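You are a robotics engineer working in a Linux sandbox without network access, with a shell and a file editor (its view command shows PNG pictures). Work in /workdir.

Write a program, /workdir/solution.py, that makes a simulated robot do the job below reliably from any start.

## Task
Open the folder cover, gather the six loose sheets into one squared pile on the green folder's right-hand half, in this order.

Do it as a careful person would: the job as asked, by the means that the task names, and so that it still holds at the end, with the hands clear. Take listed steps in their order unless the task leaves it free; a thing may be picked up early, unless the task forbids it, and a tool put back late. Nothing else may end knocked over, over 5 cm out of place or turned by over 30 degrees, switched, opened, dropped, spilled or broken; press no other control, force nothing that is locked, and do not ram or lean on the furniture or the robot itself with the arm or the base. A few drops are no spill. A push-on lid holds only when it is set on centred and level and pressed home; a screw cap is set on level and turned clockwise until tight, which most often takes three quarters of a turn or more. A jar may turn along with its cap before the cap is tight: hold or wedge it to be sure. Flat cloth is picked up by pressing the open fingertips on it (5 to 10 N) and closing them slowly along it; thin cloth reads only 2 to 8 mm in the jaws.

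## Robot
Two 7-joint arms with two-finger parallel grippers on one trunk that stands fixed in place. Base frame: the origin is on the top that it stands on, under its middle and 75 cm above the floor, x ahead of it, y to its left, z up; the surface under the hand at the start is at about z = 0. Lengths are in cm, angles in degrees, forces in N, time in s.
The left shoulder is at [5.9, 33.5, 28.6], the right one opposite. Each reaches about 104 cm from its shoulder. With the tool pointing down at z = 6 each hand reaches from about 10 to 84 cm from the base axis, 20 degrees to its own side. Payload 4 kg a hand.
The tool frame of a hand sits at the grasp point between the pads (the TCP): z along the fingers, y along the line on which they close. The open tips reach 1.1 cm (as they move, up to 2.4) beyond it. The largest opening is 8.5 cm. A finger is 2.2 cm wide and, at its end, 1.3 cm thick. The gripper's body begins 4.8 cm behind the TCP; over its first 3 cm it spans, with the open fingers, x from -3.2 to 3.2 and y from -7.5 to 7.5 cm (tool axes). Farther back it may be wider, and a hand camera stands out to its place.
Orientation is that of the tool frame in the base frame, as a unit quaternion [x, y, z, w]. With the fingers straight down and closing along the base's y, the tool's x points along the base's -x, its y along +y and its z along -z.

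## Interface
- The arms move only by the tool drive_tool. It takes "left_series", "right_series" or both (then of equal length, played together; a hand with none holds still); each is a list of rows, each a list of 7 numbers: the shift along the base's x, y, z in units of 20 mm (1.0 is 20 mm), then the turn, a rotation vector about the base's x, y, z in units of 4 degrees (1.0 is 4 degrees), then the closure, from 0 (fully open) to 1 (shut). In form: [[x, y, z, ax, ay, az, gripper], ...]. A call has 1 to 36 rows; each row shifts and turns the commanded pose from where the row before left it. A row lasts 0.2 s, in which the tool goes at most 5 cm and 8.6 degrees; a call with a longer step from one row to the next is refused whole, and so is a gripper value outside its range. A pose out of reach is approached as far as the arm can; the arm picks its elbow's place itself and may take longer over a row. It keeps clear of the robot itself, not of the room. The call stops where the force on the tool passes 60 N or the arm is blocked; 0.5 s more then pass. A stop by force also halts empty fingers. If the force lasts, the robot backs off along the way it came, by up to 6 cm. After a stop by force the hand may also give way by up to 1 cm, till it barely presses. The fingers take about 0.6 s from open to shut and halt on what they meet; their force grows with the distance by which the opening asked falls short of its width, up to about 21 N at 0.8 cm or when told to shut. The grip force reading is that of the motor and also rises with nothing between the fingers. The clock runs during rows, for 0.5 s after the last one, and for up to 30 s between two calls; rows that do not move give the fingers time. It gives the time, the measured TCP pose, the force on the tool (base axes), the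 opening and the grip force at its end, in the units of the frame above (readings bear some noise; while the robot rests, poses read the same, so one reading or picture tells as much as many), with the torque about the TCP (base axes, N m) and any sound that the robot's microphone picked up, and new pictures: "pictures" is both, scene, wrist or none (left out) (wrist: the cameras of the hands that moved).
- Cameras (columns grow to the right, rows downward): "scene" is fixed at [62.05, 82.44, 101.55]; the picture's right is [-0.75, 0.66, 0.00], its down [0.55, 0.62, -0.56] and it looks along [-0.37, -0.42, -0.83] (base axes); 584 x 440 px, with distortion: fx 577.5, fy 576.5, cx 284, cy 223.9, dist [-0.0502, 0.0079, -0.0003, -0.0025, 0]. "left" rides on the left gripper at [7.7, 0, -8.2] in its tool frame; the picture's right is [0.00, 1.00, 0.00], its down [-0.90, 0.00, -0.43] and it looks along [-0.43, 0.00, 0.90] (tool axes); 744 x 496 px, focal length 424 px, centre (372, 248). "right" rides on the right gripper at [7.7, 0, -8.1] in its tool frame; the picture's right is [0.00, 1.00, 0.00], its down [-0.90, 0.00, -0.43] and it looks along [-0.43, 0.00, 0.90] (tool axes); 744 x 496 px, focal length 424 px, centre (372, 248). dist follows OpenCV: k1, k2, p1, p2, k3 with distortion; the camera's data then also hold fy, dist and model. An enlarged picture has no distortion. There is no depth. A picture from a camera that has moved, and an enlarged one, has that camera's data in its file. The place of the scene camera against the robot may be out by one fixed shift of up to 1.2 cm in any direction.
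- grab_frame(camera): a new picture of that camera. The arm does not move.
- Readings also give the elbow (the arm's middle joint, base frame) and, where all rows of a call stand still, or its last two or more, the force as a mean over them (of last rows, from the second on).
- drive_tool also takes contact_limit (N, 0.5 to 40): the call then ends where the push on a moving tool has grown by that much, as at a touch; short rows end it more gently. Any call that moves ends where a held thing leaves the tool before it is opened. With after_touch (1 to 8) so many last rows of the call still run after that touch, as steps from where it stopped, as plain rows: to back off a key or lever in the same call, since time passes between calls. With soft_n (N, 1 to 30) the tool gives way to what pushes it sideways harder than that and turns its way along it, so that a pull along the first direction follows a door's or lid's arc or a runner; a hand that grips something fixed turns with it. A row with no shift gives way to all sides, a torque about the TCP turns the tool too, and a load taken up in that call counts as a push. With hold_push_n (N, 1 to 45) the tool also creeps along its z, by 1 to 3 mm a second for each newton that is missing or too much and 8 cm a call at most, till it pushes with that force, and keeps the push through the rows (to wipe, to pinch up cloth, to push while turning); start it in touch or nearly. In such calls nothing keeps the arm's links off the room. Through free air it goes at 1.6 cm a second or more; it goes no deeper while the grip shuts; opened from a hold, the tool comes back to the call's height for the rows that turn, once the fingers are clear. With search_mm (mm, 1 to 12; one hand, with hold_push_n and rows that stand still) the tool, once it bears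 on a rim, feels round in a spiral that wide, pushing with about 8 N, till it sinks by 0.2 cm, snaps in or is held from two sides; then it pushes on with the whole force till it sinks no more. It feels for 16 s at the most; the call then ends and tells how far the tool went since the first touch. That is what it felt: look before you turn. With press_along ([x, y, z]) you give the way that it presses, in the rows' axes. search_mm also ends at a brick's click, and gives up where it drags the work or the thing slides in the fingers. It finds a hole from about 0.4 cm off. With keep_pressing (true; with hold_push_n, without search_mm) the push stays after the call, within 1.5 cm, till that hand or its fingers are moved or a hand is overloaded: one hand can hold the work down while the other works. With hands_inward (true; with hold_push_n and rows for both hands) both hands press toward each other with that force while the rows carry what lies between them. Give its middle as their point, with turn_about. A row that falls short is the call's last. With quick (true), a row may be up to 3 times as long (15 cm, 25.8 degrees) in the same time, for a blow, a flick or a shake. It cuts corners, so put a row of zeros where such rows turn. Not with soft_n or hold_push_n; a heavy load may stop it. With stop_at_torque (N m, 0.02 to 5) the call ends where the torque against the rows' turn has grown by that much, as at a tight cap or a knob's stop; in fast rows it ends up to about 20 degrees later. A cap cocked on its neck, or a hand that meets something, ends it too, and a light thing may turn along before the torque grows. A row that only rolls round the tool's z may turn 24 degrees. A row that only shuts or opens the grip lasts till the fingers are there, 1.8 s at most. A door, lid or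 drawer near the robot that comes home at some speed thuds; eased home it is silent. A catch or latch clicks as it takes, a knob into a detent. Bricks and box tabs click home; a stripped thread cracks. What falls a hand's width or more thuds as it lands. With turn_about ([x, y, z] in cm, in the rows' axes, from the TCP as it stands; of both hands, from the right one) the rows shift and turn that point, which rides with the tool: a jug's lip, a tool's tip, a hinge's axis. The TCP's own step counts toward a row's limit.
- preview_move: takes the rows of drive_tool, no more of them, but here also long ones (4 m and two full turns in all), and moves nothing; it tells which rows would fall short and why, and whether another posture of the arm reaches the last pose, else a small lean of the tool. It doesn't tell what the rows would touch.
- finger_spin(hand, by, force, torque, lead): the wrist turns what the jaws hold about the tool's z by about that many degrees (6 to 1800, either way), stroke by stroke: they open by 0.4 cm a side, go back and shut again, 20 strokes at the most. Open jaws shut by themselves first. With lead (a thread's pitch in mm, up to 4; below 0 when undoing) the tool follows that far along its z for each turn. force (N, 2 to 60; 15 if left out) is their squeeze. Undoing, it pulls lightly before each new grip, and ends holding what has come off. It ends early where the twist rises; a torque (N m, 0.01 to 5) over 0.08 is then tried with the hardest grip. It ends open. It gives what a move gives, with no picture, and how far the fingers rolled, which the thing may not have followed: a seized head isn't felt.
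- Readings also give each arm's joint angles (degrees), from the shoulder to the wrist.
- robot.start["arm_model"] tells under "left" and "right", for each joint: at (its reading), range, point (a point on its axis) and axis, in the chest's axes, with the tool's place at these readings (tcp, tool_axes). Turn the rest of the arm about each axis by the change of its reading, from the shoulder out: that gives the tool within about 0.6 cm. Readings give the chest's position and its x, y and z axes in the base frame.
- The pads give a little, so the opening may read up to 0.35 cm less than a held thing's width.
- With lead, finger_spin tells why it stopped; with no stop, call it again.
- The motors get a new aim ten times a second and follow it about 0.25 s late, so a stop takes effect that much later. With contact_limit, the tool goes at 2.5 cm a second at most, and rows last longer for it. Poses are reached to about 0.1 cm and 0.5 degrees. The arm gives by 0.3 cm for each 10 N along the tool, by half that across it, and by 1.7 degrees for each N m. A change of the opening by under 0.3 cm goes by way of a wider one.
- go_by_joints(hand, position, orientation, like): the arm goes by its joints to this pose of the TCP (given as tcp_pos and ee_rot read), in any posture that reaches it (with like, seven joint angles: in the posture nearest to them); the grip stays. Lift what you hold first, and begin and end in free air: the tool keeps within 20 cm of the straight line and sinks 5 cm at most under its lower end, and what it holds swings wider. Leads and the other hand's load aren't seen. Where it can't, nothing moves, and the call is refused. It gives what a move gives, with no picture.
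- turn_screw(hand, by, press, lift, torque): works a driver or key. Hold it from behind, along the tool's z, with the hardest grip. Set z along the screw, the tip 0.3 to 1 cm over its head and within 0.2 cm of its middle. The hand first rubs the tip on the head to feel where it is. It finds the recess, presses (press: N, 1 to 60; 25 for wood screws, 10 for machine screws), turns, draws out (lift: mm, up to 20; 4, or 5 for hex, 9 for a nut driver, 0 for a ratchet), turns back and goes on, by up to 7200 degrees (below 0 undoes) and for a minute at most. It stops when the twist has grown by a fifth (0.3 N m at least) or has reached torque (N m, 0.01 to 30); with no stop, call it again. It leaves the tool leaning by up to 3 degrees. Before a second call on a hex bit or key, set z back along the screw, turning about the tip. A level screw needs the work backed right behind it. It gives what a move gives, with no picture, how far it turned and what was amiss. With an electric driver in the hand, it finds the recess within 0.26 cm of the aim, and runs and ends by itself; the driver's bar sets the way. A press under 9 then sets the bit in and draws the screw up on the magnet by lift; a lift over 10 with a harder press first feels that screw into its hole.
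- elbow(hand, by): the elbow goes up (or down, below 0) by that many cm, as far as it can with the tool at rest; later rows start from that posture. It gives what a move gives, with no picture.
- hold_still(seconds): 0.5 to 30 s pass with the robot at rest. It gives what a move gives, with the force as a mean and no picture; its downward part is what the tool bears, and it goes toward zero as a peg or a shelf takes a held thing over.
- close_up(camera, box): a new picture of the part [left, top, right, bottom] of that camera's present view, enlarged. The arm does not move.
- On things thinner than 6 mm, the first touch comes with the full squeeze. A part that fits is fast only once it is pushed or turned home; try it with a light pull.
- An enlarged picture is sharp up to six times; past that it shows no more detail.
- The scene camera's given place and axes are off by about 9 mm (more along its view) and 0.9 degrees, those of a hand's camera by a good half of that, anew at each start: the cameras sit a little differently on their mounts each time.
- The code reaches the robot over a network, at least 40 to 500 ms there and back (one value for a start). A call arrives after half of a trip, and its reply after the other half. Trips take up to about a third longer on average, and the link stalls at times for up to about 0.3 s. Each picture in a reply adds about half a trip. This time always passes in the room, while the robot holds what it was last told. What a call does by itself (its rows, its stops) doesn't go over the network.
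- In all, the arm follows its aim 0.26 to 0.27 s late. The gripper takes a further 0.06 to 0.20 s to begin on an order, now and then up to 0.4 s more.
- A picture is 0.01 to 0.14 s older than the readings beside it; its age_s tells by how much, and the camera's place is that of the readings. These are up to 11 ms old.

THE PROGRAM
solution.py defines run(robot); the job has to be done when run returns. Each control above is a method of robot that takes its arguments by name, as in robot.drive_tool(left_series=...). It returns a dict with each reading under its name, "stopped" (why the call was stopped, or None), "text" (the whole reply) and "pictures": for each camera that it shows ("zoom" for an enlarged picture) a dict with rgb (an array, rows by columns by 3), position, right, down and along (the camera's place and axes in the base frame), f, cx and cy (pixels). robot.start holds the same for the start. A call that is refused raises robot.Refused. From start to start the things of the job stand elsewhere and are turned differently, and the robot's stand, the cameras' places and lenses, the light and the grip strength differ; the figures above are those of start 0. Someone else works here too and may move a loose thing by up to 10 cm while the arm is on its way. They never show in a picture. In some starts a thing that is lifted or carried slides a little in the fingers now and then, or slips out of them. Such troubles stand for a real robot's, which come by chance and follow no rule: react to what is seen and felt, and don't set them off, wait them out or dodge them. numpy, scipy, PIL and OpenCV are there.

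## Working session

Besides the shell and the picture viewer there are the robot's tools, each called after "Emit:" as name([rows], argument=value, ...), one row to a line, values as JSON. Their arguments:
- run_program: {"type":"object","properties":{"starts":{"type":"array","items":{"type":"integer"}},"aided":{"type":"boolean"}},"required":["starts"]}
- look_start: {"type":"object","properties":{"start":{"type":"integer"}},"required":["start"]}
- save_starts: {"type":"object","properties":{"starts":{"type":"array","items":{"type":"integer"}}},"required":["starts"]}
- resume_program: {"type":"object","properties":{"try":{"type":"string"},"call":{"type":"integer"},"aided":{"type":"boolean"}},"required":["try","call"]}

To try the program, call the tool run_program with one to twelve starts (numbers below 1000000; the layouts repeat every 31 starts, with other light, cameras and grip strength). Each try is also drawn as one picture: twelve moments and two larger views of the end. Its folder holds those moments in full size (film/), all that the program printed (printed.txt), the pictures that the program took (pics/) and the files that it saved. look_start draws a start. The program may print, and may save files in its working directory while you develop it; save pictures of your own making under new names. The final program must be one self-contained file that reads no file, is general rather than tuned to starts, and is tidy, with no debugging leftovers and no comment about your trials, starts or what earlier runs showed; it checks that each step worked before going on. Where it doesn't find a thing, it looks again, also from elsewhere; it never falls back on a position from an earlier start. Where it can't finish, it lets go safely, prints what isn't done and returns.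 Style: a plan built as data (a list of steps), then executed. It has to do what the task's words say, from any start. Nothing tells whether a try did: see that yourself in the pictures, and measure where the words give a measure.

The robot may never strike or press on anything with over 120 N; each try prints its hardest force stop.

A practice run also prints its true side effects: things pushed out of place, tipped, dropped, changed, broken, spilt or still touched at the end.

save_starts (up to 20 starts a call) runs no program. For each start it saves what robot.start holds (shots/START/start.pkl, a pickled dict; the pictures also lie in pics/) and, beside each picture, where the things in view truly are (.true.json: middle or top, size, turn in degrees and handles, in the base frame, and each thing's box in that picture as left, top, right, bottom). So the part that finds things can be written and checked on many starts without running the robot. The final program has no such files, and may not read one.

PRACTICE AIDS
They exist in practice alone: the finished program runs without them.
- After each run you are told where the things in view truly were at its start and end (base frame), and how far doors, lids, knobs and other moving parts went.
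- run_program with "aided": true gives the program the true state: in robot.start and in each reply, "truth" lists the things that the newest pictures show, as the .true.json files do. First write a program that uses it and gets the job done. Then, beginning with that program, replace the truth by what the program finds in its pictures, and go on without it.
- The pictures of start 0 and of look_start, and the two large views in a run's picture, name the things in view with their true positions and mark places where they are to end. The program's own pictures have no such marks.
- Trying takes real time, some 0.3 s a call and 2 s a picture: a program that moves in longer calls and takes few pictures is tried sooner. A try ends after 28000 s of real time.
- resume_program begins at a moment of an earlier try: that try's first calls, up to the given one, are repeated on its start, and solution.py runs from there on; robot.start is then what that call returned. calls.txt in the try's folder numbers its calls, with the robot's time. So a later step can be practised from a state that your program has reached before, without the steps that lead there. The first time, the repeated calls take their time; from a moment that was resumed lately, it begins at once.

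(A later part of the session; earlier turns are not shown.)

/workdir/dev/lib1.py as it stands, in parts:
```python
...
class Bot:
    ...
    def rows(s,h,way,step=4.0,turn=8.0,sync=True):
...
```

View /workdir/runs/019_start27/film.png

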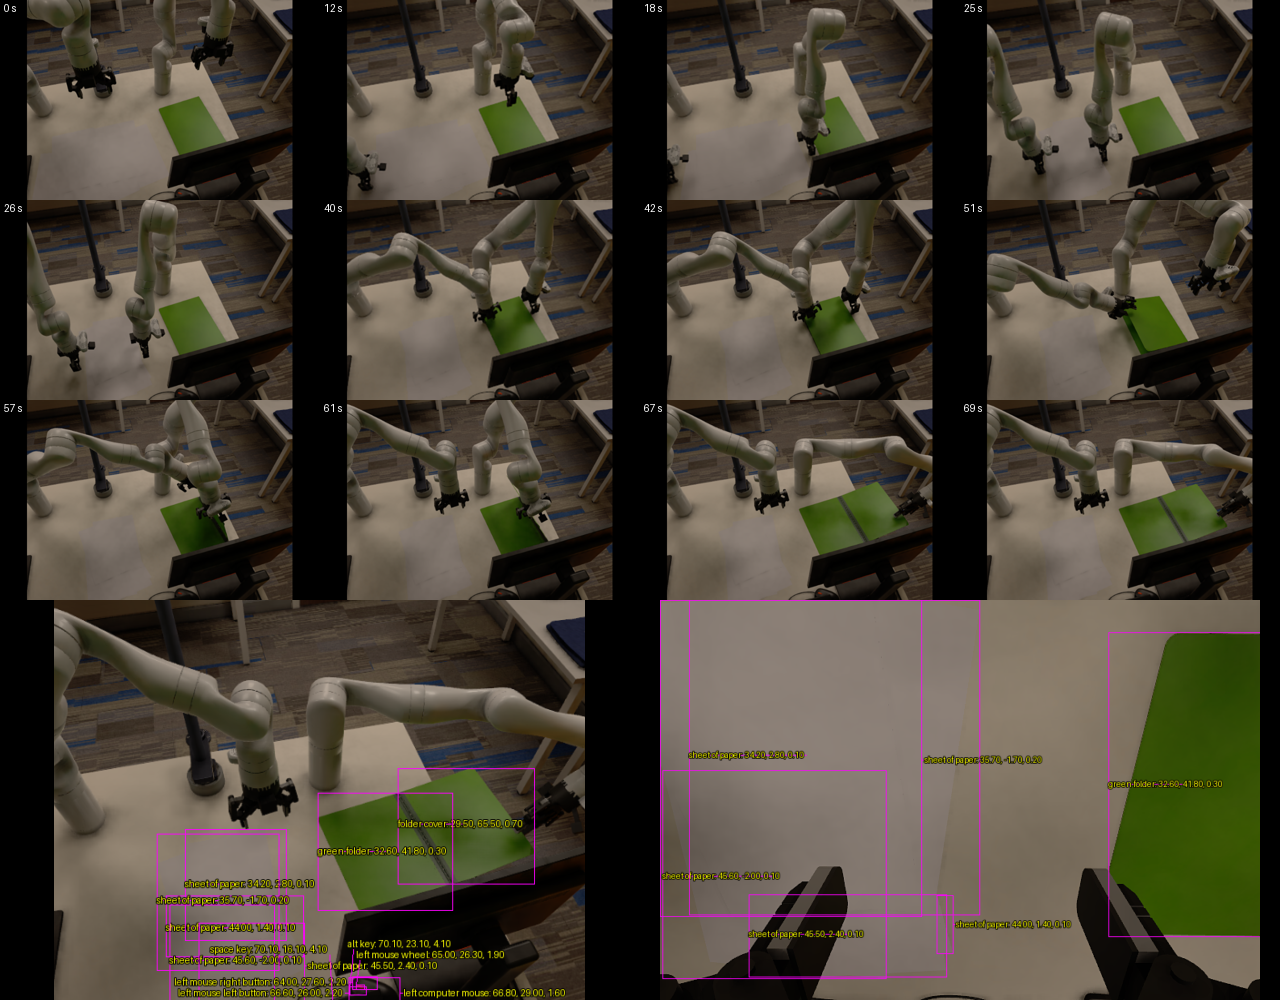

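```bash
cd /workdir; cat > dev/motion.py <<'EOF'
import numpy as np
import cv2
from itertools import zip_longest
from scipy.spatial.transform import Rotation as Rot

L, R = 'left', 'right'
SHOULDER = {L: np.array([6.0, 33.0, 28.6]), R: np.array([6.0, -33.0, 28.6])}
DOWN = [0, 0, -1]
FIELDS = dict(z=2, yaw=3, lean=4, roll=5, grip=6)


class Trouble(Exception):
    """A step did not go as planned."""


def unit(angle):
    return np.array([np.cos(np.radians(angle)), np.sin(np.radians(angle))])


def heading(v):
    return float(np.degrees(np.arctan2(v[1], v[0])))


def wrap(angle, period=360):
    return (angle + period / 2) % period - period / 2


def orient(yaw, lean=0.0, roll=0.0):
    """Fingers down; the hand camera stands out towards -unit(yaw)."""
    return Rot.from_euler('ZYX', [yaw, 180 + lean, roll], degrees=True)


def gap(grip):
    return float(np.interp(grip, [0, .25, .5, .75, 1], [8.53, 6.51, 4.39, 2.24, 0.0]))


def tip(grip):
    """How far the fingertips reach beyond the TCP."""
    return float(np.interp(grip, [0, .25, .5, .75, 1], [1.05, 1.78, 2.22, 2.42, 2.42]))


class Arms:
    """Turns waypoints into rows. A waypoint is a dict: at (place), by (shift), z, yaw, lean, roll,
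    grip, and rows (the least number of rows to spend on it)."""

    def __init__(self, robot):
        self.robot = robot
        self.last = robot.start if 'left_tcp_pos' in robot.start else robot.hold_still(seconds=0.5)
        self.aim = {}
        for hand, sign in ((L, -1), (R, 1)):
            roll_joint = self.last[hand + '_joint angles'][6]
            yaw = self.bearing(hand, self.place(hand)) - 180 + sign * roll_joint
            self.aim[hand] = np.array([0, 0, 0, yaw, 0, 0, 1 - self.last[hand + '_opening'] / 8.53])
            self.resync(hand)

    def place(self, hand):
        return np.array(self.last[hand + '_tcp_pos'], float)

    def turn(self, hand):
        return Rot.from_quat(self.last[hand + '_ee_rot'])

    def force(self, hand):
        return np.array(self.last[hand + '_contact_force'], float)

    @staticmethod
    def bearing(hand, place):
        return heading(np.asarray(place[:2]) - SHOULDER[hand][:2])

    def resync(self, hand):
        yaw, lean, roll = (self.turn(hand) * orient(0).inv()).as_euler('ZYX', degrees=True)
        aim = self.aim[hand]
        aim[:6] = [*self.place(hand), aim[3] + wrap(yaw - aim[3]), lean, -roll]

    def target(self, hand, now, point):
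        new = now.copy()
        at = point.get('at', ())
        new[:len(at)] = at
        by = point.get('by', ())
        new[:len(by)] += by
        for name, index in FIELDS.items():
            new[index] = point.get(name, new[index])
        if 'yaw' in point:
            middle = self.bearing(hand, new) - 180
            new[3] = middle + wrap(new[3] - middle)
        return new

    def move(self, left=(), right=(), **options):
        """Plays both lists of waypoints in step. Returns whether the call was stopped."""
        ways = {hand: way for hand, way in ((L, left), (R, right)) if len(way)}
        series = {hand: [] for hand in ways}
        for points in zip_longest(*ways.values(), fillvalue={}):
            legs = {hand: (self.aim[hand], self.target(hand, self.aim[hand], point))
                    for hand, point in zip(ways, points)}
            count = max([point.get('rows', 1) for point in points]
                        + [int(np.ceil(max(np.linalg.norm((b - a)[:3]) / 4, np.linalg.norm((b - a)[3:6]) / 8)))
                           for a, b in legs.values()])
            for hand, (a, b) in legs.items():
                poses = np.linspace(a, b, count + 1)
                for p, q in zip(poses, poses[1:]):
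                    spin = (orient(*q[3:6]) * orient(*p[3:6]).inv()).as_rotvec(degrees=True)
                    series[hand].append([*map(float, (q - p)[:3] / 2), *map(float, spin / 4), float(np.clip(q[6], 0, 1))])
                self.aim[hand] = b
        short = False
        for first in range(0, len(series[hand]), 36):
            self.last = self.robot.drive_tool(
                **{hand + '_series': rows[first:first + 36] for hand, rows in series.items()}, **options)
            short = 'out of reach' in self.last['text']
            if self.last['stopped'] or short:
                break
        if self.last['stopped'] or short or 'hold_push_n' in options:
            for hand in ways:
                self.resync(hand)
        if short:
            print('SHORT', [l for l in self.last['text'].split('\n') if 'reach' in l], {h: self.aim[h].round(1) for h in ways})
        elif self.last['stopped'] and 'contact_limit' not in options:
            print('STOP', self.last['stopped'][:150], {h: self.aim[h].round(1) for h in ways})
        return bool(self.last['stopped'])

    def one(self, hand, way, **options):
        return self.move(**{hand: way}, **options)

    def touch(self, hand, depth=1.3, limit=2):
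        return self.one(hand, [dict(by=[0, 0, -depth], rows=3)], contact_limit=limit)

    def swivel(self, hand):
        """The elbow's angle about the line from shoulder to wrist (positive to the left), and the
        height that it has over the middle of its circle when it is uppermost."""
        axis = self.place(hand) - self.turn(hand).apply([0, 0, 31]) - SHOULDER[hand]
        axis /= np.linalg.norm(axis)
        out = np.array(self.last[hand + '_elbow']) - SHOULDER[hand]
        out -= axis * (out @ axis)
        side = np.cross([0, 0, 1], axis)
        side /= np.linalg.norm(side)
        up = np.cross(axis, side)
        return float(np.degrees(np.arctan2(out @ side, out @ up))), np.linalg.norm(out) * up[2]


def toe(point, outward, tilt, grip, side, **more):
    """The waypoint that puts the inner tip edge of the lower finger at this point."""
    yaw = outward - 90 * side
    offset = orient(yaw, 0, tilt * side).apply([0, side * gap(grip) / 2, tip(grip)])
    return dict(at=np.asarray(point, float) - offset, yaw=yaw, lean=0, roll=tilt * side, grip=grip, **more)
EOF
cat > dev/aid.py <<'EOF'
import builtins,fcntl,time
_LOG=[None]
def print(*a,**k):
    if _LOG[0] is None: builtins.print(*a,**k)
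    else:
        with open(_LOG[0],'a') as f: builtins.print(*a,**k,file=f)
def ticket(name='counter'):
    with open('/workdir/dev/'+name,'a+') as f:
        fcntl.flock(f,fcntl.LOCK_EX); f.seek(0); n=len(f.read()); f.write('x')
    return n
def setlog(k): builtins.print('log',k); _LOG[0]='/workdir/dev/log%s.txt'%k; open(_LOG[0],'w').close()
np.set_printoptions(precision=2,suppress=True,linewidth=200)
KNOWN={}
def T(b,name): return KNOWN[name]
def see(b,cam='scene'):
    o=b.robot.grab_frame(camera=cam); b.truth=o.get('truth') or []
    for t in b.truth: KNOWN[t['name']]=t
    return o['pictures'][cam]
def sheetpose(t):
    c=np.array(t['corners'])[:,:2]; e=[c[1]-c[0]+c[2]-c[3],c[2]-c[1]+c[3]-c[0]]; e=max(e,key=np.linalg.norm)
    return c.mean(0),wrap(heading(e),180)
def papers(b): return [t for t in b.truth if t['name']=='sheet of paper']
def shp(b,tag):
    see(b); print(tag,'t%.0f'%b.last['time_s'],' '.join('(%.2f %.2f a%.1f z%.1f)'%(*sheetpose(t)[0],sheetpose(t)[1],t['top_z']) for t in papers(b)))
def fol(b,tag):
    see(b); c=T(b,'folder cover'); f=T(b,'green folder'); print(tag,'t%.0f'%b.last['time_s'],'cover',c['now'],'base',f['centre'][:2],f['yaw'],f['tilt'],'FL',b.force(L),'FR',b.force(R))
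def rel(b,tag):
    see(b); f=T(b,'green folder'); c0=np.array(f['centre'][:2]); a=unit(f['yaw']+90); v=unit(f['yaw']+180); o=[]
    for t in papers(b):
        c,al=sheetpose(t); o.append('(%.2f %.2f a%.1f z%.1f-%.1f)'%((c-c0)@a,(c-c0)@v,(al-f['yaw'])%180-90,np.array(t['corners'])[:,2].min(),t['top_z']))
    print(tag,'t%.0f'%b.last['time_s'],'F',f['centre'][:2],f['yaw'],' '.join(o))
def allcorners(b): return np.array([t['corners'] for t in papers(b)])[...,:2].reshape(-1,2)
def extent(b,na):
    see(b); C=allcorners(b); n=unit(na); t=unit(na+90); u=C@n; v=C@t
    return n*(u.max()+u.min())/2+t*(v.max()+v.min())/2,np.ptp(u)
def pilepose(b):
    see(b); P=[sheetpose(t) for t in papers(b)]
    return np.mean([p[0] for p in P],0),np.mean([p[1] for p in P])
def folderpose(b):
    see(b); f=T(b,'green folder'); return np.array(f['centre'][:2]),f['yaw']
def elb(b,tag): print(tag,'R',b.place(R),'yaw %.0f'%b.aim[R][3],'elbow',b.last['right_elbow'],'az %.0f'%b.bearing(R,b.last['right_elbow']),'sw %.0f'%b.swivel(R)[0],b.last['right_joint angles'])
EOF
cat > dev/skills.py <<'EOF'
D=dict
FLAT=D(lean=0,roll=0)
def drag(b,h,p,yaw,d,f=3):
    b.one(h,[D(z=max(6,b.aim[h][2])),D(at=[*p,6],yaw=yaw,grip=0,**FLAT),D(z=2.0)]); b.touch(h,1.5)
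    b.one(h,[D(),D(by=d,rows=max(3,int(np.linalg.norm(d)/1.5)))],hold_push_n=f); b.one(h,[D(z=6)])
def place(b,c,na,half,g):
    n=unit(na); z=tip(g)+0.7
    b.move(*[[D(z=max(b.aim[h][2],5)),D(at=[*(c+s*n*(half+1.1)),5],yaw=na+90+90*s,grip=g,**FLAT),D(z=z),D(z=z-0.55,rows=2)] for h,s in ((L,1),(R,-1))])
    b.move([D(rows=6)],[D(rows=6)],hold_push_n=4)
def spread(b,c,na,half,g0=0.6,over=0.1,f=5,dg=0.06):
    n=unit(na); R2=(half-over)**2+5.07**2; gs=np.linspace(g0,0,int(round(g0/dg))+1)
    y=lambda g:np.sqrt(R2-(gap(g)/2+0.8)**2)+1.1
    k=max(3,int(abs((b.place(L)[:2]-c)@n-y(g0))/0.5))
    b.move(*[[D(at=c+s*n*y(g0),rows=k)]+[D(at=c+s*n*y(g),by=[0,0,tip(g)-tip(gp)],grip=g) for gp,g in zip(gs,gs[1:])]+[D(rows=2)] for s in (1,-1)],hold_push_n=f); shp(b,'spread %d'%na)
def back(b,na,d=1.0,z=5):
    n=unit(na); b.move(*[[D(by=[*(s*n*d),0.2],rows=2),D(z=z)] for s in (1,-1)])
def arc(p,n,a,u,r,phi): return np.array([*(p+a*u+n*r*np.cos(np.radians(phi))),0.3+r*np.sin(np.radians(phi))])
def open_cover(b,tilt=10,g=0.5,over=0.4,u=-6,ul=9):
    c,na=folderpose(b); n=unit(na); a=unit(na+90); p=c-n*12.25; E=p+n*24.3+a*u
    b.move([D(z=12),D(at=[*(p-n*1.6+a*u),10],yaw=na,grip=0,**FLAT),D(z=1.8)],[D(z=12),toe([*(E+n),8],na,tilt,g,-1),toe([*(E+n),0.6+0.8*np.sin(np.radians(tilt))],na,tilt,g,-1)])
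    b.touch(L); b.one(L,[D(rows=4)],hold_push_n=5,keep_pressing=True); b.touch(R,1.2,1.5)
    b.one(R,[D(rows=4),D(by=-n*(1.4+over),rows=12),D(rows=2)],hold_push_n=2,press_along=DOWN); fol(b,'in')
    b.one(R,[D(by=[*(-n*0.1),1.0],rows=6),D(rows=2)]); fol(b,'up')
    if T(b,'folder cover')['now']<1:
        b.move([D(by=[*-n,5])],[D(by=[*(n*2),4])]); return False
    P=b.place(R)+b.turn(R).apply([0,-gap(g)/2,tip(g)])
    b.one(R,[toe(P+[*(-n*0.2),0.5],na,35,g,-1,rows=6),toe(arc(p,n,a,u,23,5),na,45,g,-1,rows=6),toe(arc(p,n,a,u,22.5,15),na,45,g,-1,rows=3)]); fol(b,'under'); elb(b,'under')
    b.resync(L); b.one(L,[D(by=[*-n,3]),D(at=[*(p-n*6+a*ul),20]),D(at=[*(p-n*2+a*ul),34],yaw=na-90,grip=0.3)])
    b.one(R,[toe(arc(p,n,a,u,22.2,f),na,45,g,-1) for f in range(20,71,5)]); fol(b,'70'); elb(b,'70')
    def mid(r,f,t,g,**k): return D(at=arc(p,n,a,ul,r,f),yaw=na-90,roll=t,grip=g,**k)
    b.one(L,[mid(31,70,20,0.3),mid(23.5,70,20,0.3),mid(23.5,70,20,0.55),D(rows=2)])
    b.one(R,[D(by=[*(n*3.5),3.5]),D(at=[*(p+n*40+a*u),20],roll=0,grip=0)]); elb(b,'away')
    b.one(L,[mid(23.5,f,np.interp(f,[70,90,150],[20,0,-32]),0.55) for f in range(75,156,5)])
    b.one(L,[toe(arc(p,n,a,ul,22.8,f),na+180,32,0.55,-1) for f in (163,168,172,175,177,178.5)]); fol(b,'178')
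    b.one(L,[D(by=-n*2.3,rows=6),D(by=[0,0,6],roll=-10),D(z=15,roll=0)]); fol(b,'open')
    return True
def square(b,c,to):
    place(b,c,90,14,0.6); spread(b,c,90,10.5); elb(b,'yspread'); back(b,90,1.5)
    b.one(R,[D(at=[20,c[1]-12,8])]); c,w=extent(b,0); drag(b,L,c,-90,np.array(to)-c,f=4); shp(b,'centred'); b.one(L,[D(at=[to[0]+17,to[1],8])])
    c,w=extent(b,0); place(b,c,0,w/2+1,0); elb(b,'x')
    b.move([D(at=c+[16.7,0],rows=12)],[D(at=c-[16.7,0],rows=12)],hold_push_n=3); shp(b,'x'); back(b,0)
    place(b,c,0,16.8,0.6); spread(b,c,0,14.85); back(b,0)
    c,w=extent(b,90); place(b,c,90,w/2+1.5,0.6); spread(b,c,90,10.5); back(b,90); shp(b,'free')
def press2(c,al,half=11,off=-4.5): return [c+unit(al)*s*half+unit(al+90)*off for s in (1,-1)]
def hold_folder(b,q,yaw):
    b.one(L,[D(z=8),D(at=[*q,8],yaw=yaw,grip=0,**FLAT),D(z=2.2)]); b.touch(L,1.7); b.one(L,[D(rows=4)],hold_push_n=8,keep_pressing=True); print('holding',b.place(L),b.force(L))
def transfer(b,k):
    c,al=pilepose(b); F0,fy=folderpose(b); a=unit(fy+90); v=unit(fy+180); E=F0-v*12.25
    ql,qr=press2(c,al)
    b.move([D(z=8),D(at=[*ql,8],yaw=al+180,grip=0),D(z=2.0)],[D(z=8),D(at=[*qr,8],yaw=al,grip=0),D(z=2.0)])
    b.move([D(rows=6)],[D(rows=6)],hold_push_n=4); rel(b,'pressed')
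    def carry(poses,tag):
        wl,wr=[],[]
        for u,ov,alpha,half,n in poses:
            al=fy+90+alpha; ql,qr=press2(E+a*u+v*(ov-10.5),al,half)
            wl.append(D(at=ql,yaw=al+180,rows=n)); wr.append(D(at=qr,yaw=al,rows=n))
        b.move(wl,wr,hold_push_n=4); rel(b,tag); print('   ',b.force(L),b.force(R))
    def lift(): b.move([D(z=8)],[D(z=8)]); rel(b,'lifted')
    def fence_to(v1):
        c,al=pilepose(b); b.one(R,[D(z=8),D(at=[*(c-v*12.4),8],yaw=fy+180,grip=0),D(z=1.8)]); b.touch(R)
        v0=(b.place(R)[:2]-E)@v
        for vv in np.linspace(v0,v1-1.1,4)[1:]:
            b.one(R,[D(),D(at=E+v*vv,rows=6)],hold_push_n=3); rel(b,'fence'); print('   ',b.force(R))
        b.one(R,[D(by=[*-v,0.2]),D(z=8)]); rel(b,'fenced')
    def pdrag(off,parts):
        c,al=pilepose(b); b.one(R,[D(z=8),D(at=[*(c+v*off),8],yaw=fy+180,grip=0),D(z=2.2)]); b.touch(R,1.7)
        for i in range(parts):
            b.one(R,[D(rows=2),D(by=(F0-c)/parts,rows=5)],hold_push_n=3); rel(b,'pdrag'); print('   ',b.force(R))
        b.one(R,[D(z=8)]); rel(b,'dragged')
    hq=F0+v*17+a*4
    if k==0:
        carry([(0,-1.5,0,11,12)],'near'); lift(); hold_folder(b,hq,fy); fence_to(-14)
    else:
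        alpha=[0,12,6,12][k]; h=10.7
        carry([(11,-2.5,alpha,11,14)],'near'); carry([(11,-2.5,alpha,h,5),(11,-2.5,alpha,h,2)],'arched'); see(b,L)
        carry([(11,4,alpha,h,8)],'corner'); carry([(0,7,0,h,14)],'aligned'); carry([(0,7,0,11,5)],'flat')
        if k==1: carry([(0,11,0,11,6)],'on'); carry([(0,15,0,11,6)],'on')
        lift(); hold_folder(b,hq,fy)
        if k==3: fence_to(0.0); pdrag(-6,1)
        else: pdrag(-6,4)
    b.resync(L); b.move([D(z=25)],[D(z=20),D(at=[30,-10,30])]); rel(b,'end'); see(b,L)
def gatherC(b,to=0):
    b.move([D(at=[38,40,25],yaw=-90)],[D(at=[42,-20,25],yaw=-90)]); drag(b,R,[46,-31],-97,[-1,3.5]); shp(b,'dragged')
    yl=allcorners(b)[:,1].max()+1.8
    b.move([D(at=[41,yl,5],yaw=-90),D(z=1.7)],[D(at=[41,-34.6,5],yaw=-90),D(z=1.7)]); b.touch(L); b.touch(R)
    b.move([D(),D(at=[41,to+14.1],rows=20)],[D(),D(at=[41,to-14.1],rows=20)],hold_push_n=3); shp(b,'squeezed'); back(b,90)
    return np.array([41.,to])
def turn2(b,r,by,f,mid=65,grip=1):
    c,y0=folderpose(b); a0=mid-by/2; z=tip(grip)+1.2
    b.move(*[[D(z=8),D(at=[*(c+s*r*unit(a0)),8],yaw=a0+90+90*s,grip=grip,**FLAT),D(z=z)] for s in (1,-1)])
    b.move([D(rows=6)],[D(rows=6)],hold_push_n=f)
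    b.move(*[[D(at=c+s*r*unit(t),yaw=t+90+90*s) for t in np.linspace(a0,a0+by,int(abs(by)/4)+1)[1:]] for s in (1,-1)],hold_push_n=f); fol(b,'turned r%s by%s f%s from %s'%(r,by,f,y0))
    b.move([D(z=8)],[D(z=8)])
def swing(b,goal=45):
    for i in range(3):
        sw,hh=b.swivel(R)
        if sw>goal-4: break
        b.last=b.robot.elbow(hand=R,by=float(hh*(np.cos(np.radians(goal))-np.cos(np.radians(sw))))); elb(b,'swung')
EOF
cat > solution.py <<'EOF'
for _f in ('motion','aid','skills'): exec(open('/workdir/dev/%s.py'%_f).read())
def run(robot):
    b=Arms(robot); c,y=folderpose(b)
    if abs(y+82)<2:
        k=ticket(); setlog(k); print(b.aim,b.last['left_joint angles'])
        c=gatherC(b)
        for tilt,g in [(10,0.5),(10,0.75)]:
            if open_cover(b,tilt,g): break
        else: return
        b.move([D(at=[40,30,15],yaw=-90)],[D(at=[40,-15,15],yaw=-90)])
        square(b,c,(38,6)); transfer(b,k)
    elif abs(y-90)<2:
        setlog(4); gatherC(b,-8); c,y=folderpose(b); drag(b,L,c,-90,np.array([33,34])-c,5); fol(b,'dragged')
        for r,by,f,g in ((10.5,60,5,1),(10.5,60,12,1),(10.5,-40,3,1),(9,40,5,1),(7.5,40,5,1)): turn2(b,r,by,f,grip=g)
    else:
        setlog(5); elb(b,'start'); b.move([D(at=[38,50,25],yaw=-90)],[D(at=[33,10,36],yaw=-90)]); elb(b,'turned'); swing(b,45)
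        for p,yaw in (([38,0,10],-90),([38,-5,5],-270),([20,9,5],0),([20,9,5],-180),([33,20,5],0),([27,26,8],8),([33,30,5],-270),([38,-5,5],-270),([38,-5,5],-90)):
            b.one(R,[D(at=p,yaw=yaw)]); elb(b,'row')
        b.one(R,[D(at=[25,0,30])]); elb(b,'park')
        drag(b,L,[42,-4],-90,[0,10]); shp(b,'dragged')
EOF
rm -f dev/counter; python3 -c "
exec(open('dev/motion.py').read())
def down(yaw=0.0, lean=0.0, roll=0.0):
    return Rot.from_euler('z',yaw,degrees=True)*Rot.from_quat([0,1,0,0])*Rot.from_euler('y',lean,degrees=True)*Rot.from_euler('x',roll,degrees=True)
print((down(30,10,20)*orient(30,10,20).inv()).magnitude(), (orient(30,10,20)*orient(0).inv()).as_euler('ZYX',degrees=True))"
```

```text
1.322150653702227e-16 [ 30.  10. -20.]
```

Emit:
run_program(starts=[27,58,89,120,9,0], aided=true)

```text
start 27: the program ran to its end; ended at 201 s after 112 calls; force stops 0; side effects: none; picture: runs/020_start27/film.png
truly, at the start (base frame, cm): folder cover middle [32.6, 42.4, 0.4], turned to -0.3 degrees (shut 0.0, open 180.0); sheet of paper middle [42.8, 11.5, 0.0]; sheet of paper middle [46.6, -3.3, 0.0]; sheet of paper middle [47.9, -24.7, 0.0]; sheet of paper middle [48.2, -14.6, 0.1]; sheet of paper middle [38.0, 3.5, 0.1]; sheet of paper middle [37.9, -17.2, 0.1]; green folder middle [32.6, 41.8, 0.3], turned -82.0 degrees; left monitor screen middle [63.5, 45.4, 25.3], turned to 0.0 degrees (shut 0.0, open 12.0); left monitor tilt joint middle [66.5, 45.6, 26.2], turned to 1.7 degrees (shut -5.0, open 22.0); left monitor height slide middle [69.2, 46.1, 26.3], slid to 4.82 (shut 0.0, open 10.0)
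truly, at the end (base frame, cm): folder cover middle [25.3, 72.5, -0.3], turned to 182.0 degrees (shut 0.0, open 180.0); sheet of paper middle [32.7, 40.9, 0.2]; sheet of paper middle [33.3, 41.2, 0.2]; sheet of paper middle [33.3, 41.1, 0.3]; sheet of paper middle [33.1, 41.1, 0.3]; sheet of paper middle [33.0, 41.1, 0.4]; sheet of paper middle [33.0, 41.1, 0.4]; green folder middle [29.4, 48.9, 0.3], turned -80.0 degrees; left mouse right button middle [64.0, 27.6, 2.2], slid to -0.0 (shut 0.0, open 0.1); left mouse wheel middle [65.0, 26.3, 1.9], turned to 0.0 degrees (shut 0.0, open 360.0); left monitor screen middle [62.2, 48.9, 26.8], turned to 11.7 degrees (shut 0.0, open 12.0); left computer mouse middle [66.8, 29.0, 1.6], turned -123.0 degrees; left mouse left button middle [66.6, 26.0, 2.2], slid to -0.0 (shut 0.0, open 0.1); left monitor middle [66.0, 48.8, 17.3], turned -94.0 degrees; left monitor tilt joint middle [65.0, 48.5, 27.8], turned to 1.2 degrees (shut -5.0, open 22.0); ctrl key middle [70.1, 27.9, 4.1], slid to -0.0 (shut 0.0, open 0.3)
truly, parts that move: folder cover turns from 0 (shut) to 180 (open) degrees: -0.3 at the start, -0.3 to -0.3 on the way, -0.3 at the end; left monitor screen turns from 0 (shut) to 12 (open) degrees: 0 at the start, 0 to 0 on the way, 0 at the end; left monitor tilt joint turns from -5 (shut) to 22 (open) degrees: 1.7 at the start, 1.7 to 1.7 on the way, 1.7 at the end; left monitor height slide slides from 0 (shut) to 100 (open) mm: 48.2 at the start, 48.2 to 48.2 on the way, 48.2 at the end; right monitor screen turns from 0 (shut) to 12 (open) degrees: 1.6 at the start, 1.6 to 1.6 on the way, 1.6 at the end; left monitor dimmer key slides from 0 (shut) to 2 (open) mm: -0 at the start, -0 to -0 on the way, -0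 at the end; left monitor brighter key slides from 0 (shut) to 2 (open) mm: -0 at the start, -0 to -0 on the way, -0 at the end; right mouse right button slides from 0 (shut) to 1 (open) mm: -0 at the start, -0 to -0 on the way, -0 at the end
log 3

start 58: the program ran to its end; ended at 212 s after 111 calls; force stops 0; side effects: none; picture: runs/020_start58/film.png
truly, at the start (base frame, cm): folder cover middle [32.6, 42.4, 0.4], turned to -0.3 degrees (shut 0.0, open 180.0); sheet of paper middle [42.8, 11.5, 0.0]; sheet of paper middle [46.6, -3.3, 0.0]; sheet of paper middle [47.9, -24.7, 0.0]; sheet of paper middle [48.2, -14.6, 0.1]; sheet of paper middle [38.0, 3.5, 0.1]; sheet of paper middle [37.9, -17.2, 0.1]; green folder middle [32.6, 41.8, 0.3], turned -82.0 degrees; left monitor screen middle [63.5, 45.4, 25.3], turned to 0.0 degrees (shut 0.0, open 12.0); left monitor tilt joint middle [66.5, 45.6, 26.2], turned to 1.7 degrees (shut -5.0, open 22.0); left monitor height slide middle [69.2, 46.1, 26.3], slid to 4.82 (shut 0.0, open 10.0)
truly, at the end (base frame, cm): folder cover middle [26.1, 72.6, -0.3], turned to 182.0 degrees (shut 0.0, open 180.0); sheet of paper middle [32.9, 36.4, 0.0]; sheet of paper middle [33.1, 36.6, 0.1]; sheet of paper middle [33.2, 36.0, 0.2]; sheet of paper middle [32.8, 41.4, 0.4]; green folder middle [28.3, 48.8, 0.4], turned -85.0 degrees; left mouse right button middle [64.0, 27.6, 2.2], slid to -0.0 (shut 0.0, open 0.1); left monitor screen middle [61.4, 49.3, 27.4], turned to 11.9 degrees (shut 0.0, open 12.0); left computer mouse middle [66.8, 29.0, 1.6], turned -123.0 degrees; left monitor middle [65.1, 48.8, 17.3], turned -99.0 degrees; left monitor tilt joint middle [64.2, 48.6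, 28.4], turned to -0.2 degrees (shut -5.0, open 22.0); left monitor height slide middle [67.0, 48.5, 28.4], slid to 6.92 (shut 0.0, open 10.0); shift key middle [71.9, 26.9, 3.6], slid to -0.0 (shut 0.0, open 0.3); letter z key middle [71.9, 23.9, 3.6], slid to -0.0 (shut 0.0, open 0.3); letter x key middle [71.9, 22.0, 3.6], slid to -0.0 (shut 0.0, open 0.3); caps key middle [73.8, 27.4, 3.2], slid to -0.0 (shut 0.0, open 0.3)
truly, parts that move: folder cover turns from 0 (shut) to 180 (open) degrees: -0.3 at the start, -0.3 to -0.3 on the way, -0.3 at the end; left monitor screen turns from 0 (shut) to 12 (open) degrees: 0 at the start, 0 to 0 on the way, 0 at the end; left monitor tilt joint turns from -5 (shut) to 22 (open) degrees: 1.7 at the start, 1.7 to 1.7 on the way, 1.7 at the end; left monitor height slide slides from 0 (shut) to 100 (open) mm: 48.2 at the start, 48.2 to 69.2 on the way, 69.2 at the end; right monitor screen turns from 0 (shut) to 12 (open) degrees: 1.6 at the start, 1.6 to 1.6 on the way, 1.6 at the end; left monitor dimmer key slides from 0 (shut) to 2 (open) mm: -0 at the start, -0 to -0 on the way, -0 at the end; left monitor power key slides from 0 (shut) to 2 (open) mm: -0 at the start, -0 to -0 on the way, -0 at the end; right mouse right button slides from 0 (shut) to 1 (open) mm: -0 at the start, -0 to -0 on the way, -0 at the end
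log 1

start 89: the program ran to its end; ended at 210 s after 96 calls; force stops 0; side effects: none; picture: runs/020_start89/film.png
truly, at the start (base frame, cm): folder cover middle [32.6, 42.4, 0.4], turned to -0.3 degrees (shut 0.0, open 180.0); sheet of paper middle [42.8, 11.5, 0.0]; sheet of paper middle [46.6, -3.3, 0.0]; sheet of paper middle [47.9, -24.7, 0.0]; sheet of paper middle [48.2, -14.6, 0.1]; sheet of paper middle [38.0, 3.5, 0.1]; sheet of paper middle [37.9, -17.2, 0.1]; green folder middle [32.6, 41.8, 0.3], turned -82.0 degrees; left monitor power key middle [62.6, 22.7, 12.5], slid to -0.0 (shut 0.0, open 0.2); left monitor brighter key middle [62.4, 25.3, 12.5], slid to -0.0 (shut 0.0, open 0.2); left monitor dimmer key middle [62.3, 27.5, 12.5], slid to -0.0 (shut 0.0, open 0.2); left monitor screen middle [63.5, 45.4, 25.3], turned to 0.0 degrees (shut 0.0, open 12.0); left monitor tilt joint middle [66.5, 45.6, 26.2], turned to 1.7 degrees (shut -5.0, open 22.0)
truly, at the end (base frame, cm): folder cover middle [29.6, 65.5, 0.1], turned to 180.0 degrees (shut 0.0, open 180.0); sheet of paper middle [35.4, 18.8, 0.0]; sheet of paper middle [35.8, 18.4, 0.1]; sheet of paper middle [35.1, 20.6, 0.1]; sheet of paper middle [34.1, 23.1, 0.2]; sheet of paper middle [33.9, 25.9, 0.2]; sheet of paper middle [34.0, 26.2, 0.2]; green folder middle [32.5, 41.7, 0.3], turned -83.0 degrees; left monitor screen middle [63.5, 45.4, 25.3], turned to 0.0 degrees (shut 0.0, open 12.0); left monitor tilt joint middle [66.5, 45.6, 26.2], turned to 1.7 degrees (shut -5.0, open 22.0); right monitor screen middle [42.0, -44.8, 25.2], turned to 1.6 degrees (shut 0.0, open 12.0); left monitor height slide middle [69.2, 46.1, 26.3], slid to 4.82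 (shut 0.0, open 10.0); left monitor middle [67.3, 46.0, 17.3], turned -87.0 degrees
truly, parts that move: folder cover turns from 0 (shut) to 180 (open) degrees: -0.3 at the start, -0.3 to 180 on the way, 180 at the end; left monitor power key slides from 0 (shut) to 2 (open) mm: -0 at the start, -0 to -0 on the way, -0 at the end; left monitor brighter key slides from 0 (shut) to 2 (open) mm: -0 at the start, -0 to -0 on the way, -0 at the end; left monitor dimmer key slides from 0 (shut) to 2 (open) mm: -0 at the start, -0 to -0 on the way, -0 at the end; left monitor screen turns from 0 (shut) to 12 (open) degrees: 0 at the start, 0 to 0 on the way, 0 at the end; left monitor tilt joint turns from -5 (shut) to 22 (open) degrees: 1.7 at the start, 1.7 to 1.7 on the way, 1.7 at the end; right monitor screen turns from 0 (shut) to 12 (open) degrees: 1.6 at the start, 1.6 to 1.6 on the way, 1.6 at the end; left monitor height slide slides from 0 (shut) to 100 (open) mm: 48.2 at the start, 48.2 to 48.2 on the way, 48.2 at the end
log 0

start 120: the program ran to its end; ended at 191 s after 107 calls; force stops 0; side effects: none; picture: runs/020_start120/film.png
truly, at the start (base frame, cm): folder cover middle [32.6, 42.4, 0.4], turned to -0.3 degrees (shut 0.0, open 180.0); sheet of paper middle [42.8, 11.5, 0.0]; sheet of paper middle [46.6, -3.3, 0.0]; sheet of paper middle [47.9, -24.7, 0.0]; sheet of paper middle [48.2, -14.6, 0.1]; sheet of paper middle [38.0, 3.5, 0.1]; sheet of paper middle [37.9, -17.2, 0.1]; green folder middle [32.6, 41.8, 0.3], turned -82.0 degrees; left monitor screen middle [63.5, 45.4, 25.3], turned to 0.0 degrees (shut 0.0, open 12.0); left monitor tilt joint middle [66.5, 45.6, 26.2], turned to 1.7 degrees (shut -5.0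, open 22.0); left monitor height slide middle [69.2, 46.1, 26.3], slid to 4.82 (shut 0.0, open 10.0)
truly, at the end (base frame, cm): folder cover middle [29.7, 65.5, 0.1], turned to 180.0 degrees (shut 0.0, open 180.0); sheet of paper middle [31.5, 41.3, 0.1]; sheet of paper middle [33.0, 41.5, 0.2]; sheet of paper middle [32.8, 41.5, 0.2]; sheet of paper middle [32.9, 41.5, 0.2]; sheet of paper middle [32.9, 41.5, 0.3]; sheet of paper middle [33.0, 41.5, 0.3]; green folder middle [32.6, 41.7, 0.3], turned -83.0 degrees; left mouse right button middle [64.0, 27.6, 2.2], slid to -0.0 (shut 0.0, open 0.1); left mouse wheel middle [65.0, 26.3, 1.9], turned to 0.0 degrees (shut 0.0, open 360.0); left monitor screen middle [62.6, 48.7, 25.8], turned to 12.0 degrees (shut 0.0, open 12.0); left computer mouse middle [66.8, 29.0, 1.6], turned -123.0 degrees; left mouse left button middle [66.6, 26.0, 2.2], slid to -0.0 (shut 0.0, open 0.1); left monitor middle [66.4, 48.7, 17.3], turned -93.0 degrees; left monitor tilt joint middle [65.5, 48.3, 26.7], turned to 1.4 degrees (shut -5.0, open 22.0); ctrl key middle [70.1, 27.9, 4.1], slid to -0.0 (shut 0.0, open 0.3)
truly, parts that move: folder cover turns from 0 (shut) to 180 (open) degrees: -0.3 at the start, -0.3 to -0.3 on the way, -0.3 at the end; left monitor screen turns from 0 (shut) to 12 (open) degrees: 0 at the start, 0 to 0 on the way, 0 at the end; left monitor tilt joint turns from -5 (shut) to 22 (open) degrees: 1.7 at the start, 1.7 to 1.7 on the way, 1.7 at the end; left monitor height slide slides from 0 (shut) to 100 (open) mm: 48.2 at the start, 48.2 to 48.2 on the way, 48.2 at the end; right monitor screen turns from 0 (shut) to 12 (open) degrees: 1.6 at the start, 1.6 to 1.6 on the way, 1.6 at the end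; right monitor height slide slides from 0 (shut) to 100 (open) mm: 46.7 at the start, 46.7 to 46.7 on the way, 46.7 at the end; left monitor dimmer key slides from 0 (shut) to 2 (open) mm: -0 at the start, -0 to -0 on the way, -0 at the end; left monitor brighter key slides from 0 (shut) to 2 (open) mm: -0 at the start, -0 to -0 on the way, -0 at the end
log 2

start 9: the program ran to its end; ended at 141 s after 56 calls; force stops 0; side effects: none; picture: runs/020_start9/film.png
truly, at the start (base frame, cm): folder cover middle [31.5, 40.2, 0.4], turned to -0.3 degrees (shut 0.0, open 180.0); sheet of paper middle [42.8, 11.5, 0.0]; sheet of paper middle [46.6, -3.3, 0.0]; sheet of paper middle [47.9, -24.7, 0.0]; sheet of paper middle [48.2, -14.6, 0.1]; sheet of paper middle [38.0, 3.5, 0.1]; sheet of paper middle [37.9, -17.2, 0.1]; green folder middle [31.5, 40.8, 0.3], turned 90.0 degrees; left monitor power key middle [62.6, 22.7, 12.5], slid to -0.0 (shut 0.0, open 0.2); left monitor brighter key middle [62.4, 25.3, 12.5], slid to -0.0 (shut 0.0, open 0.2); left monitor screen middle [63.5, 45.4, 25.3], turned to 0.0 degrees (shut 0.0, open 12.0); left monitor dimmer key middle [62.3, 27.5, 12.5], slid to -0.0 (shut 0.0, open 0.2)
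truly, at the end (base frame, cm): folder cover middle [32.2, 33.2, 0.4], turned to -0.3 degrees (shut 0.0, open 180.0); sheet of paper middle [41.4, -3.8, 0.0]; sheet of paper middle [44.6, -6.7, 0.1]; sheet of paper middle [45.7, -10.4, 0.1]; sheet of paper middle [45.9, -5.2, 0.1]; sheet of paper middle [35.7, -3.7, 0.1]; sheet of paper middle [36.3, -10.1, 0.2]; green folder middle [32.2, 33.8, 0.3], turned 93.0 degrees; left monitor dimmer key middle [62.3, 27.5, 12.5], slid to -0.0 (shut 0.0, open 0.2); left mouse right button middle [64.0, 27.6, 2.2], slid to -0.0 (shut 0.0, open 0.1); left mouse wheel middle [65.0, 26.3, 1.9], turned to 0.0 degrees (shut 0.0, open 360.0); left mouse left button middle [66.6, 26.0, 2.2], slid to -0.0 (shut 0.0, open 0.1); left monitor screen middle [63.5, 45.4, 25.3], turned to 0.0 degrees (shut 0.0, open 12.0); left computer mouse middle [66.8, 29.0, 1.6], turned -123.0 degrees; left monitor middle [67.3, 46.0, 17.3], turned -87.0 degrees; left mouse cord middle [68.7, 13.2, -3.6]
truly, parts that move: folder cover turns from 0 (shut) to 180 (open) degrees: -0.3 at the start, -0.3 to -0.3 on the way, -0.3 at the end; left monitor power key slides from 0 (shut) to 2 (open) mm: -0 at the start, -0 to -0 on the way, -0 at the end; left monitor brighter key slides from 0 (shut) to 2 (open) mm: -0 at the start, -0 to -0 on the way, -0 at the end; left monitor screen turns from 0 (shut) to 12 (open) degrees: 0 at the start, 0 to 0 on the way, 0 at the end; left monitor dimmer key slides from 0 (shut) to 2 (open) mm: -0 at the start, -0 to -0 on the way, -0 at the end; right monitor screen turns from 0 (shut) to 12 (open) degrees: 1.6 at the start, 1.6 to 1.6 on the way, 1.6 at the end; right mouse right button slides from 0 (shut) to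 1 (open) mm: -0 at the start, -0 to -0 on the way, -0 at the end; right mouse left button slides from 0 (shut) to 1 (open) mm: -0 at the start, -0 to -0 on the way, -0 at the end
log 4

start 0: the program ran to its end; ended at 60 s after 18 calls; force stops 0; side effects: none; picture: runs/020_start0/film.png
truly, at the start (base frame, cm): folder cover middle [22.9, 60.3, 0.4], turned to -0.3 degrees (shut 0.0, open 180.0); sheet of paper middle [42.8, 31.5, 0.0]; sheet of paper middle [46.6, 16.7, 0.0]; sheet of paper middle [47.9, -4.7, 0.0]; sheet of paper middle [48.2, 5.4, 0.1]; sheet of paper middle [38.0, 23.5, 0.1]; sheet of paper middle [37.9, 2.8, 0.1]; green folder middle [22.3, 60.6, 0.3], turned 154.0 degrees; right monitor screen middle [42.0, -24.8, 25.2], turned to 1.6 degrees (shut 0.0, open 12.0); right monitor dimmer key middle [24.7, -21.9, 11.8], slid to -0.0 (shut 0.0, open 0.2); right monitor brighter key middle [22.5, -21.8, 11.7], slid to -0.0 (shut 0.0, open 0.2); right monitor power key middle [19.9, -21.7, 11.6], slid to -0.0 (shut 0.0, open 0.2); left monitor screen middle [63.6, 65.4, 25.3], turned to 0.0 degrees (shut 0.0, open 12.0)
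truly, at the end (base frame, cm): folder cover middle [22.9, 60.3, 0.4], turned to -0.3 degrees (shut 0.0, open 180.0); sheet of paper middle [42.7, 34.6, 0.0]; sheet of paper middle [46.7, 23.9, 0.1]; sheet of paper middle [47.9, 5.2, 0.0]; sheet of paper middle [48.2, 15.3, 0.1]; sheet of paper middle [37.9, 30.9, 0.1]; sheet of paper middle [37.9, 12.8, 0.1]; green folder middle [22.3, 60.6, 0.3], turned 154.0 degrees; paper clip middle [46.1, -20.5, 1.2], turned 172.0 degrees; right monitor brighter key middle [22.1, -19.1, 9.7], slid to -0.0 (shut 0.0, open 0.2); right monitor power key middle [19.5, -18.8, 9.9], slid to -0.0 (shut 0.0, open 0.2); right monitor dimmer key middle [24.2, -19.4, 9.6], slid to -0.0 (shut 0.0, open 0.2); keypad dot key middle [70.1, 9.4, 4.1], slid to -0.0 (shut 0.0, open 0.3); keypad zero key middle [70.1, 12.2, 4.1], slid to -0.0 (shut 0.0, open 0.3); keypad enter key middle [71.0, 7.5, 3.9], slid to -0.0 (shut 0.0, open 0.3); right key middle [70.1, 15.5, 4.1], slid to -0.0 (shut 0.0, open 0.3)
truly, parts that move: folder cover turns from 0 (shut) to 180 (open) degrees: -0.3 at the start, -0.3 to -0.3 on the way, -0.3 at the end; right monitor screen turns from 0 (shut) to 12 (open) degrees: 1.6 at the start, 1.6 to 1.6 on the way, 1.6 at the end; right monitor dimmer key slides from 0 (shut) to 2 (open) mm: -0 at the start, -0 to -0 on the way, -0 at the end; right monitor brighter key slides from 0 (shut) to 2 (open) mm: -0 at the start, -0 to -0 on the way, -0 at the end; right monitor power key slides from 0 (shut) to 2 (open) mm: -0 at the start, -0 to -0 on the way, -0 at the end; left monitor screen turns from 0 (shut) to 12 (open) degrees: 0 at the start, 0 to 0 on the way, 0 at the end; left monitor dimmer key slides from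 0 (shut) to 2 (open) mm: -0 at the start, -0 to -0 on the way, -0 at the end; left monitor brighter key slides from 0 (shut) to 2 (open) mm: -0 at the start, -0 to -0 on the way, -0 at the end
log 5
```

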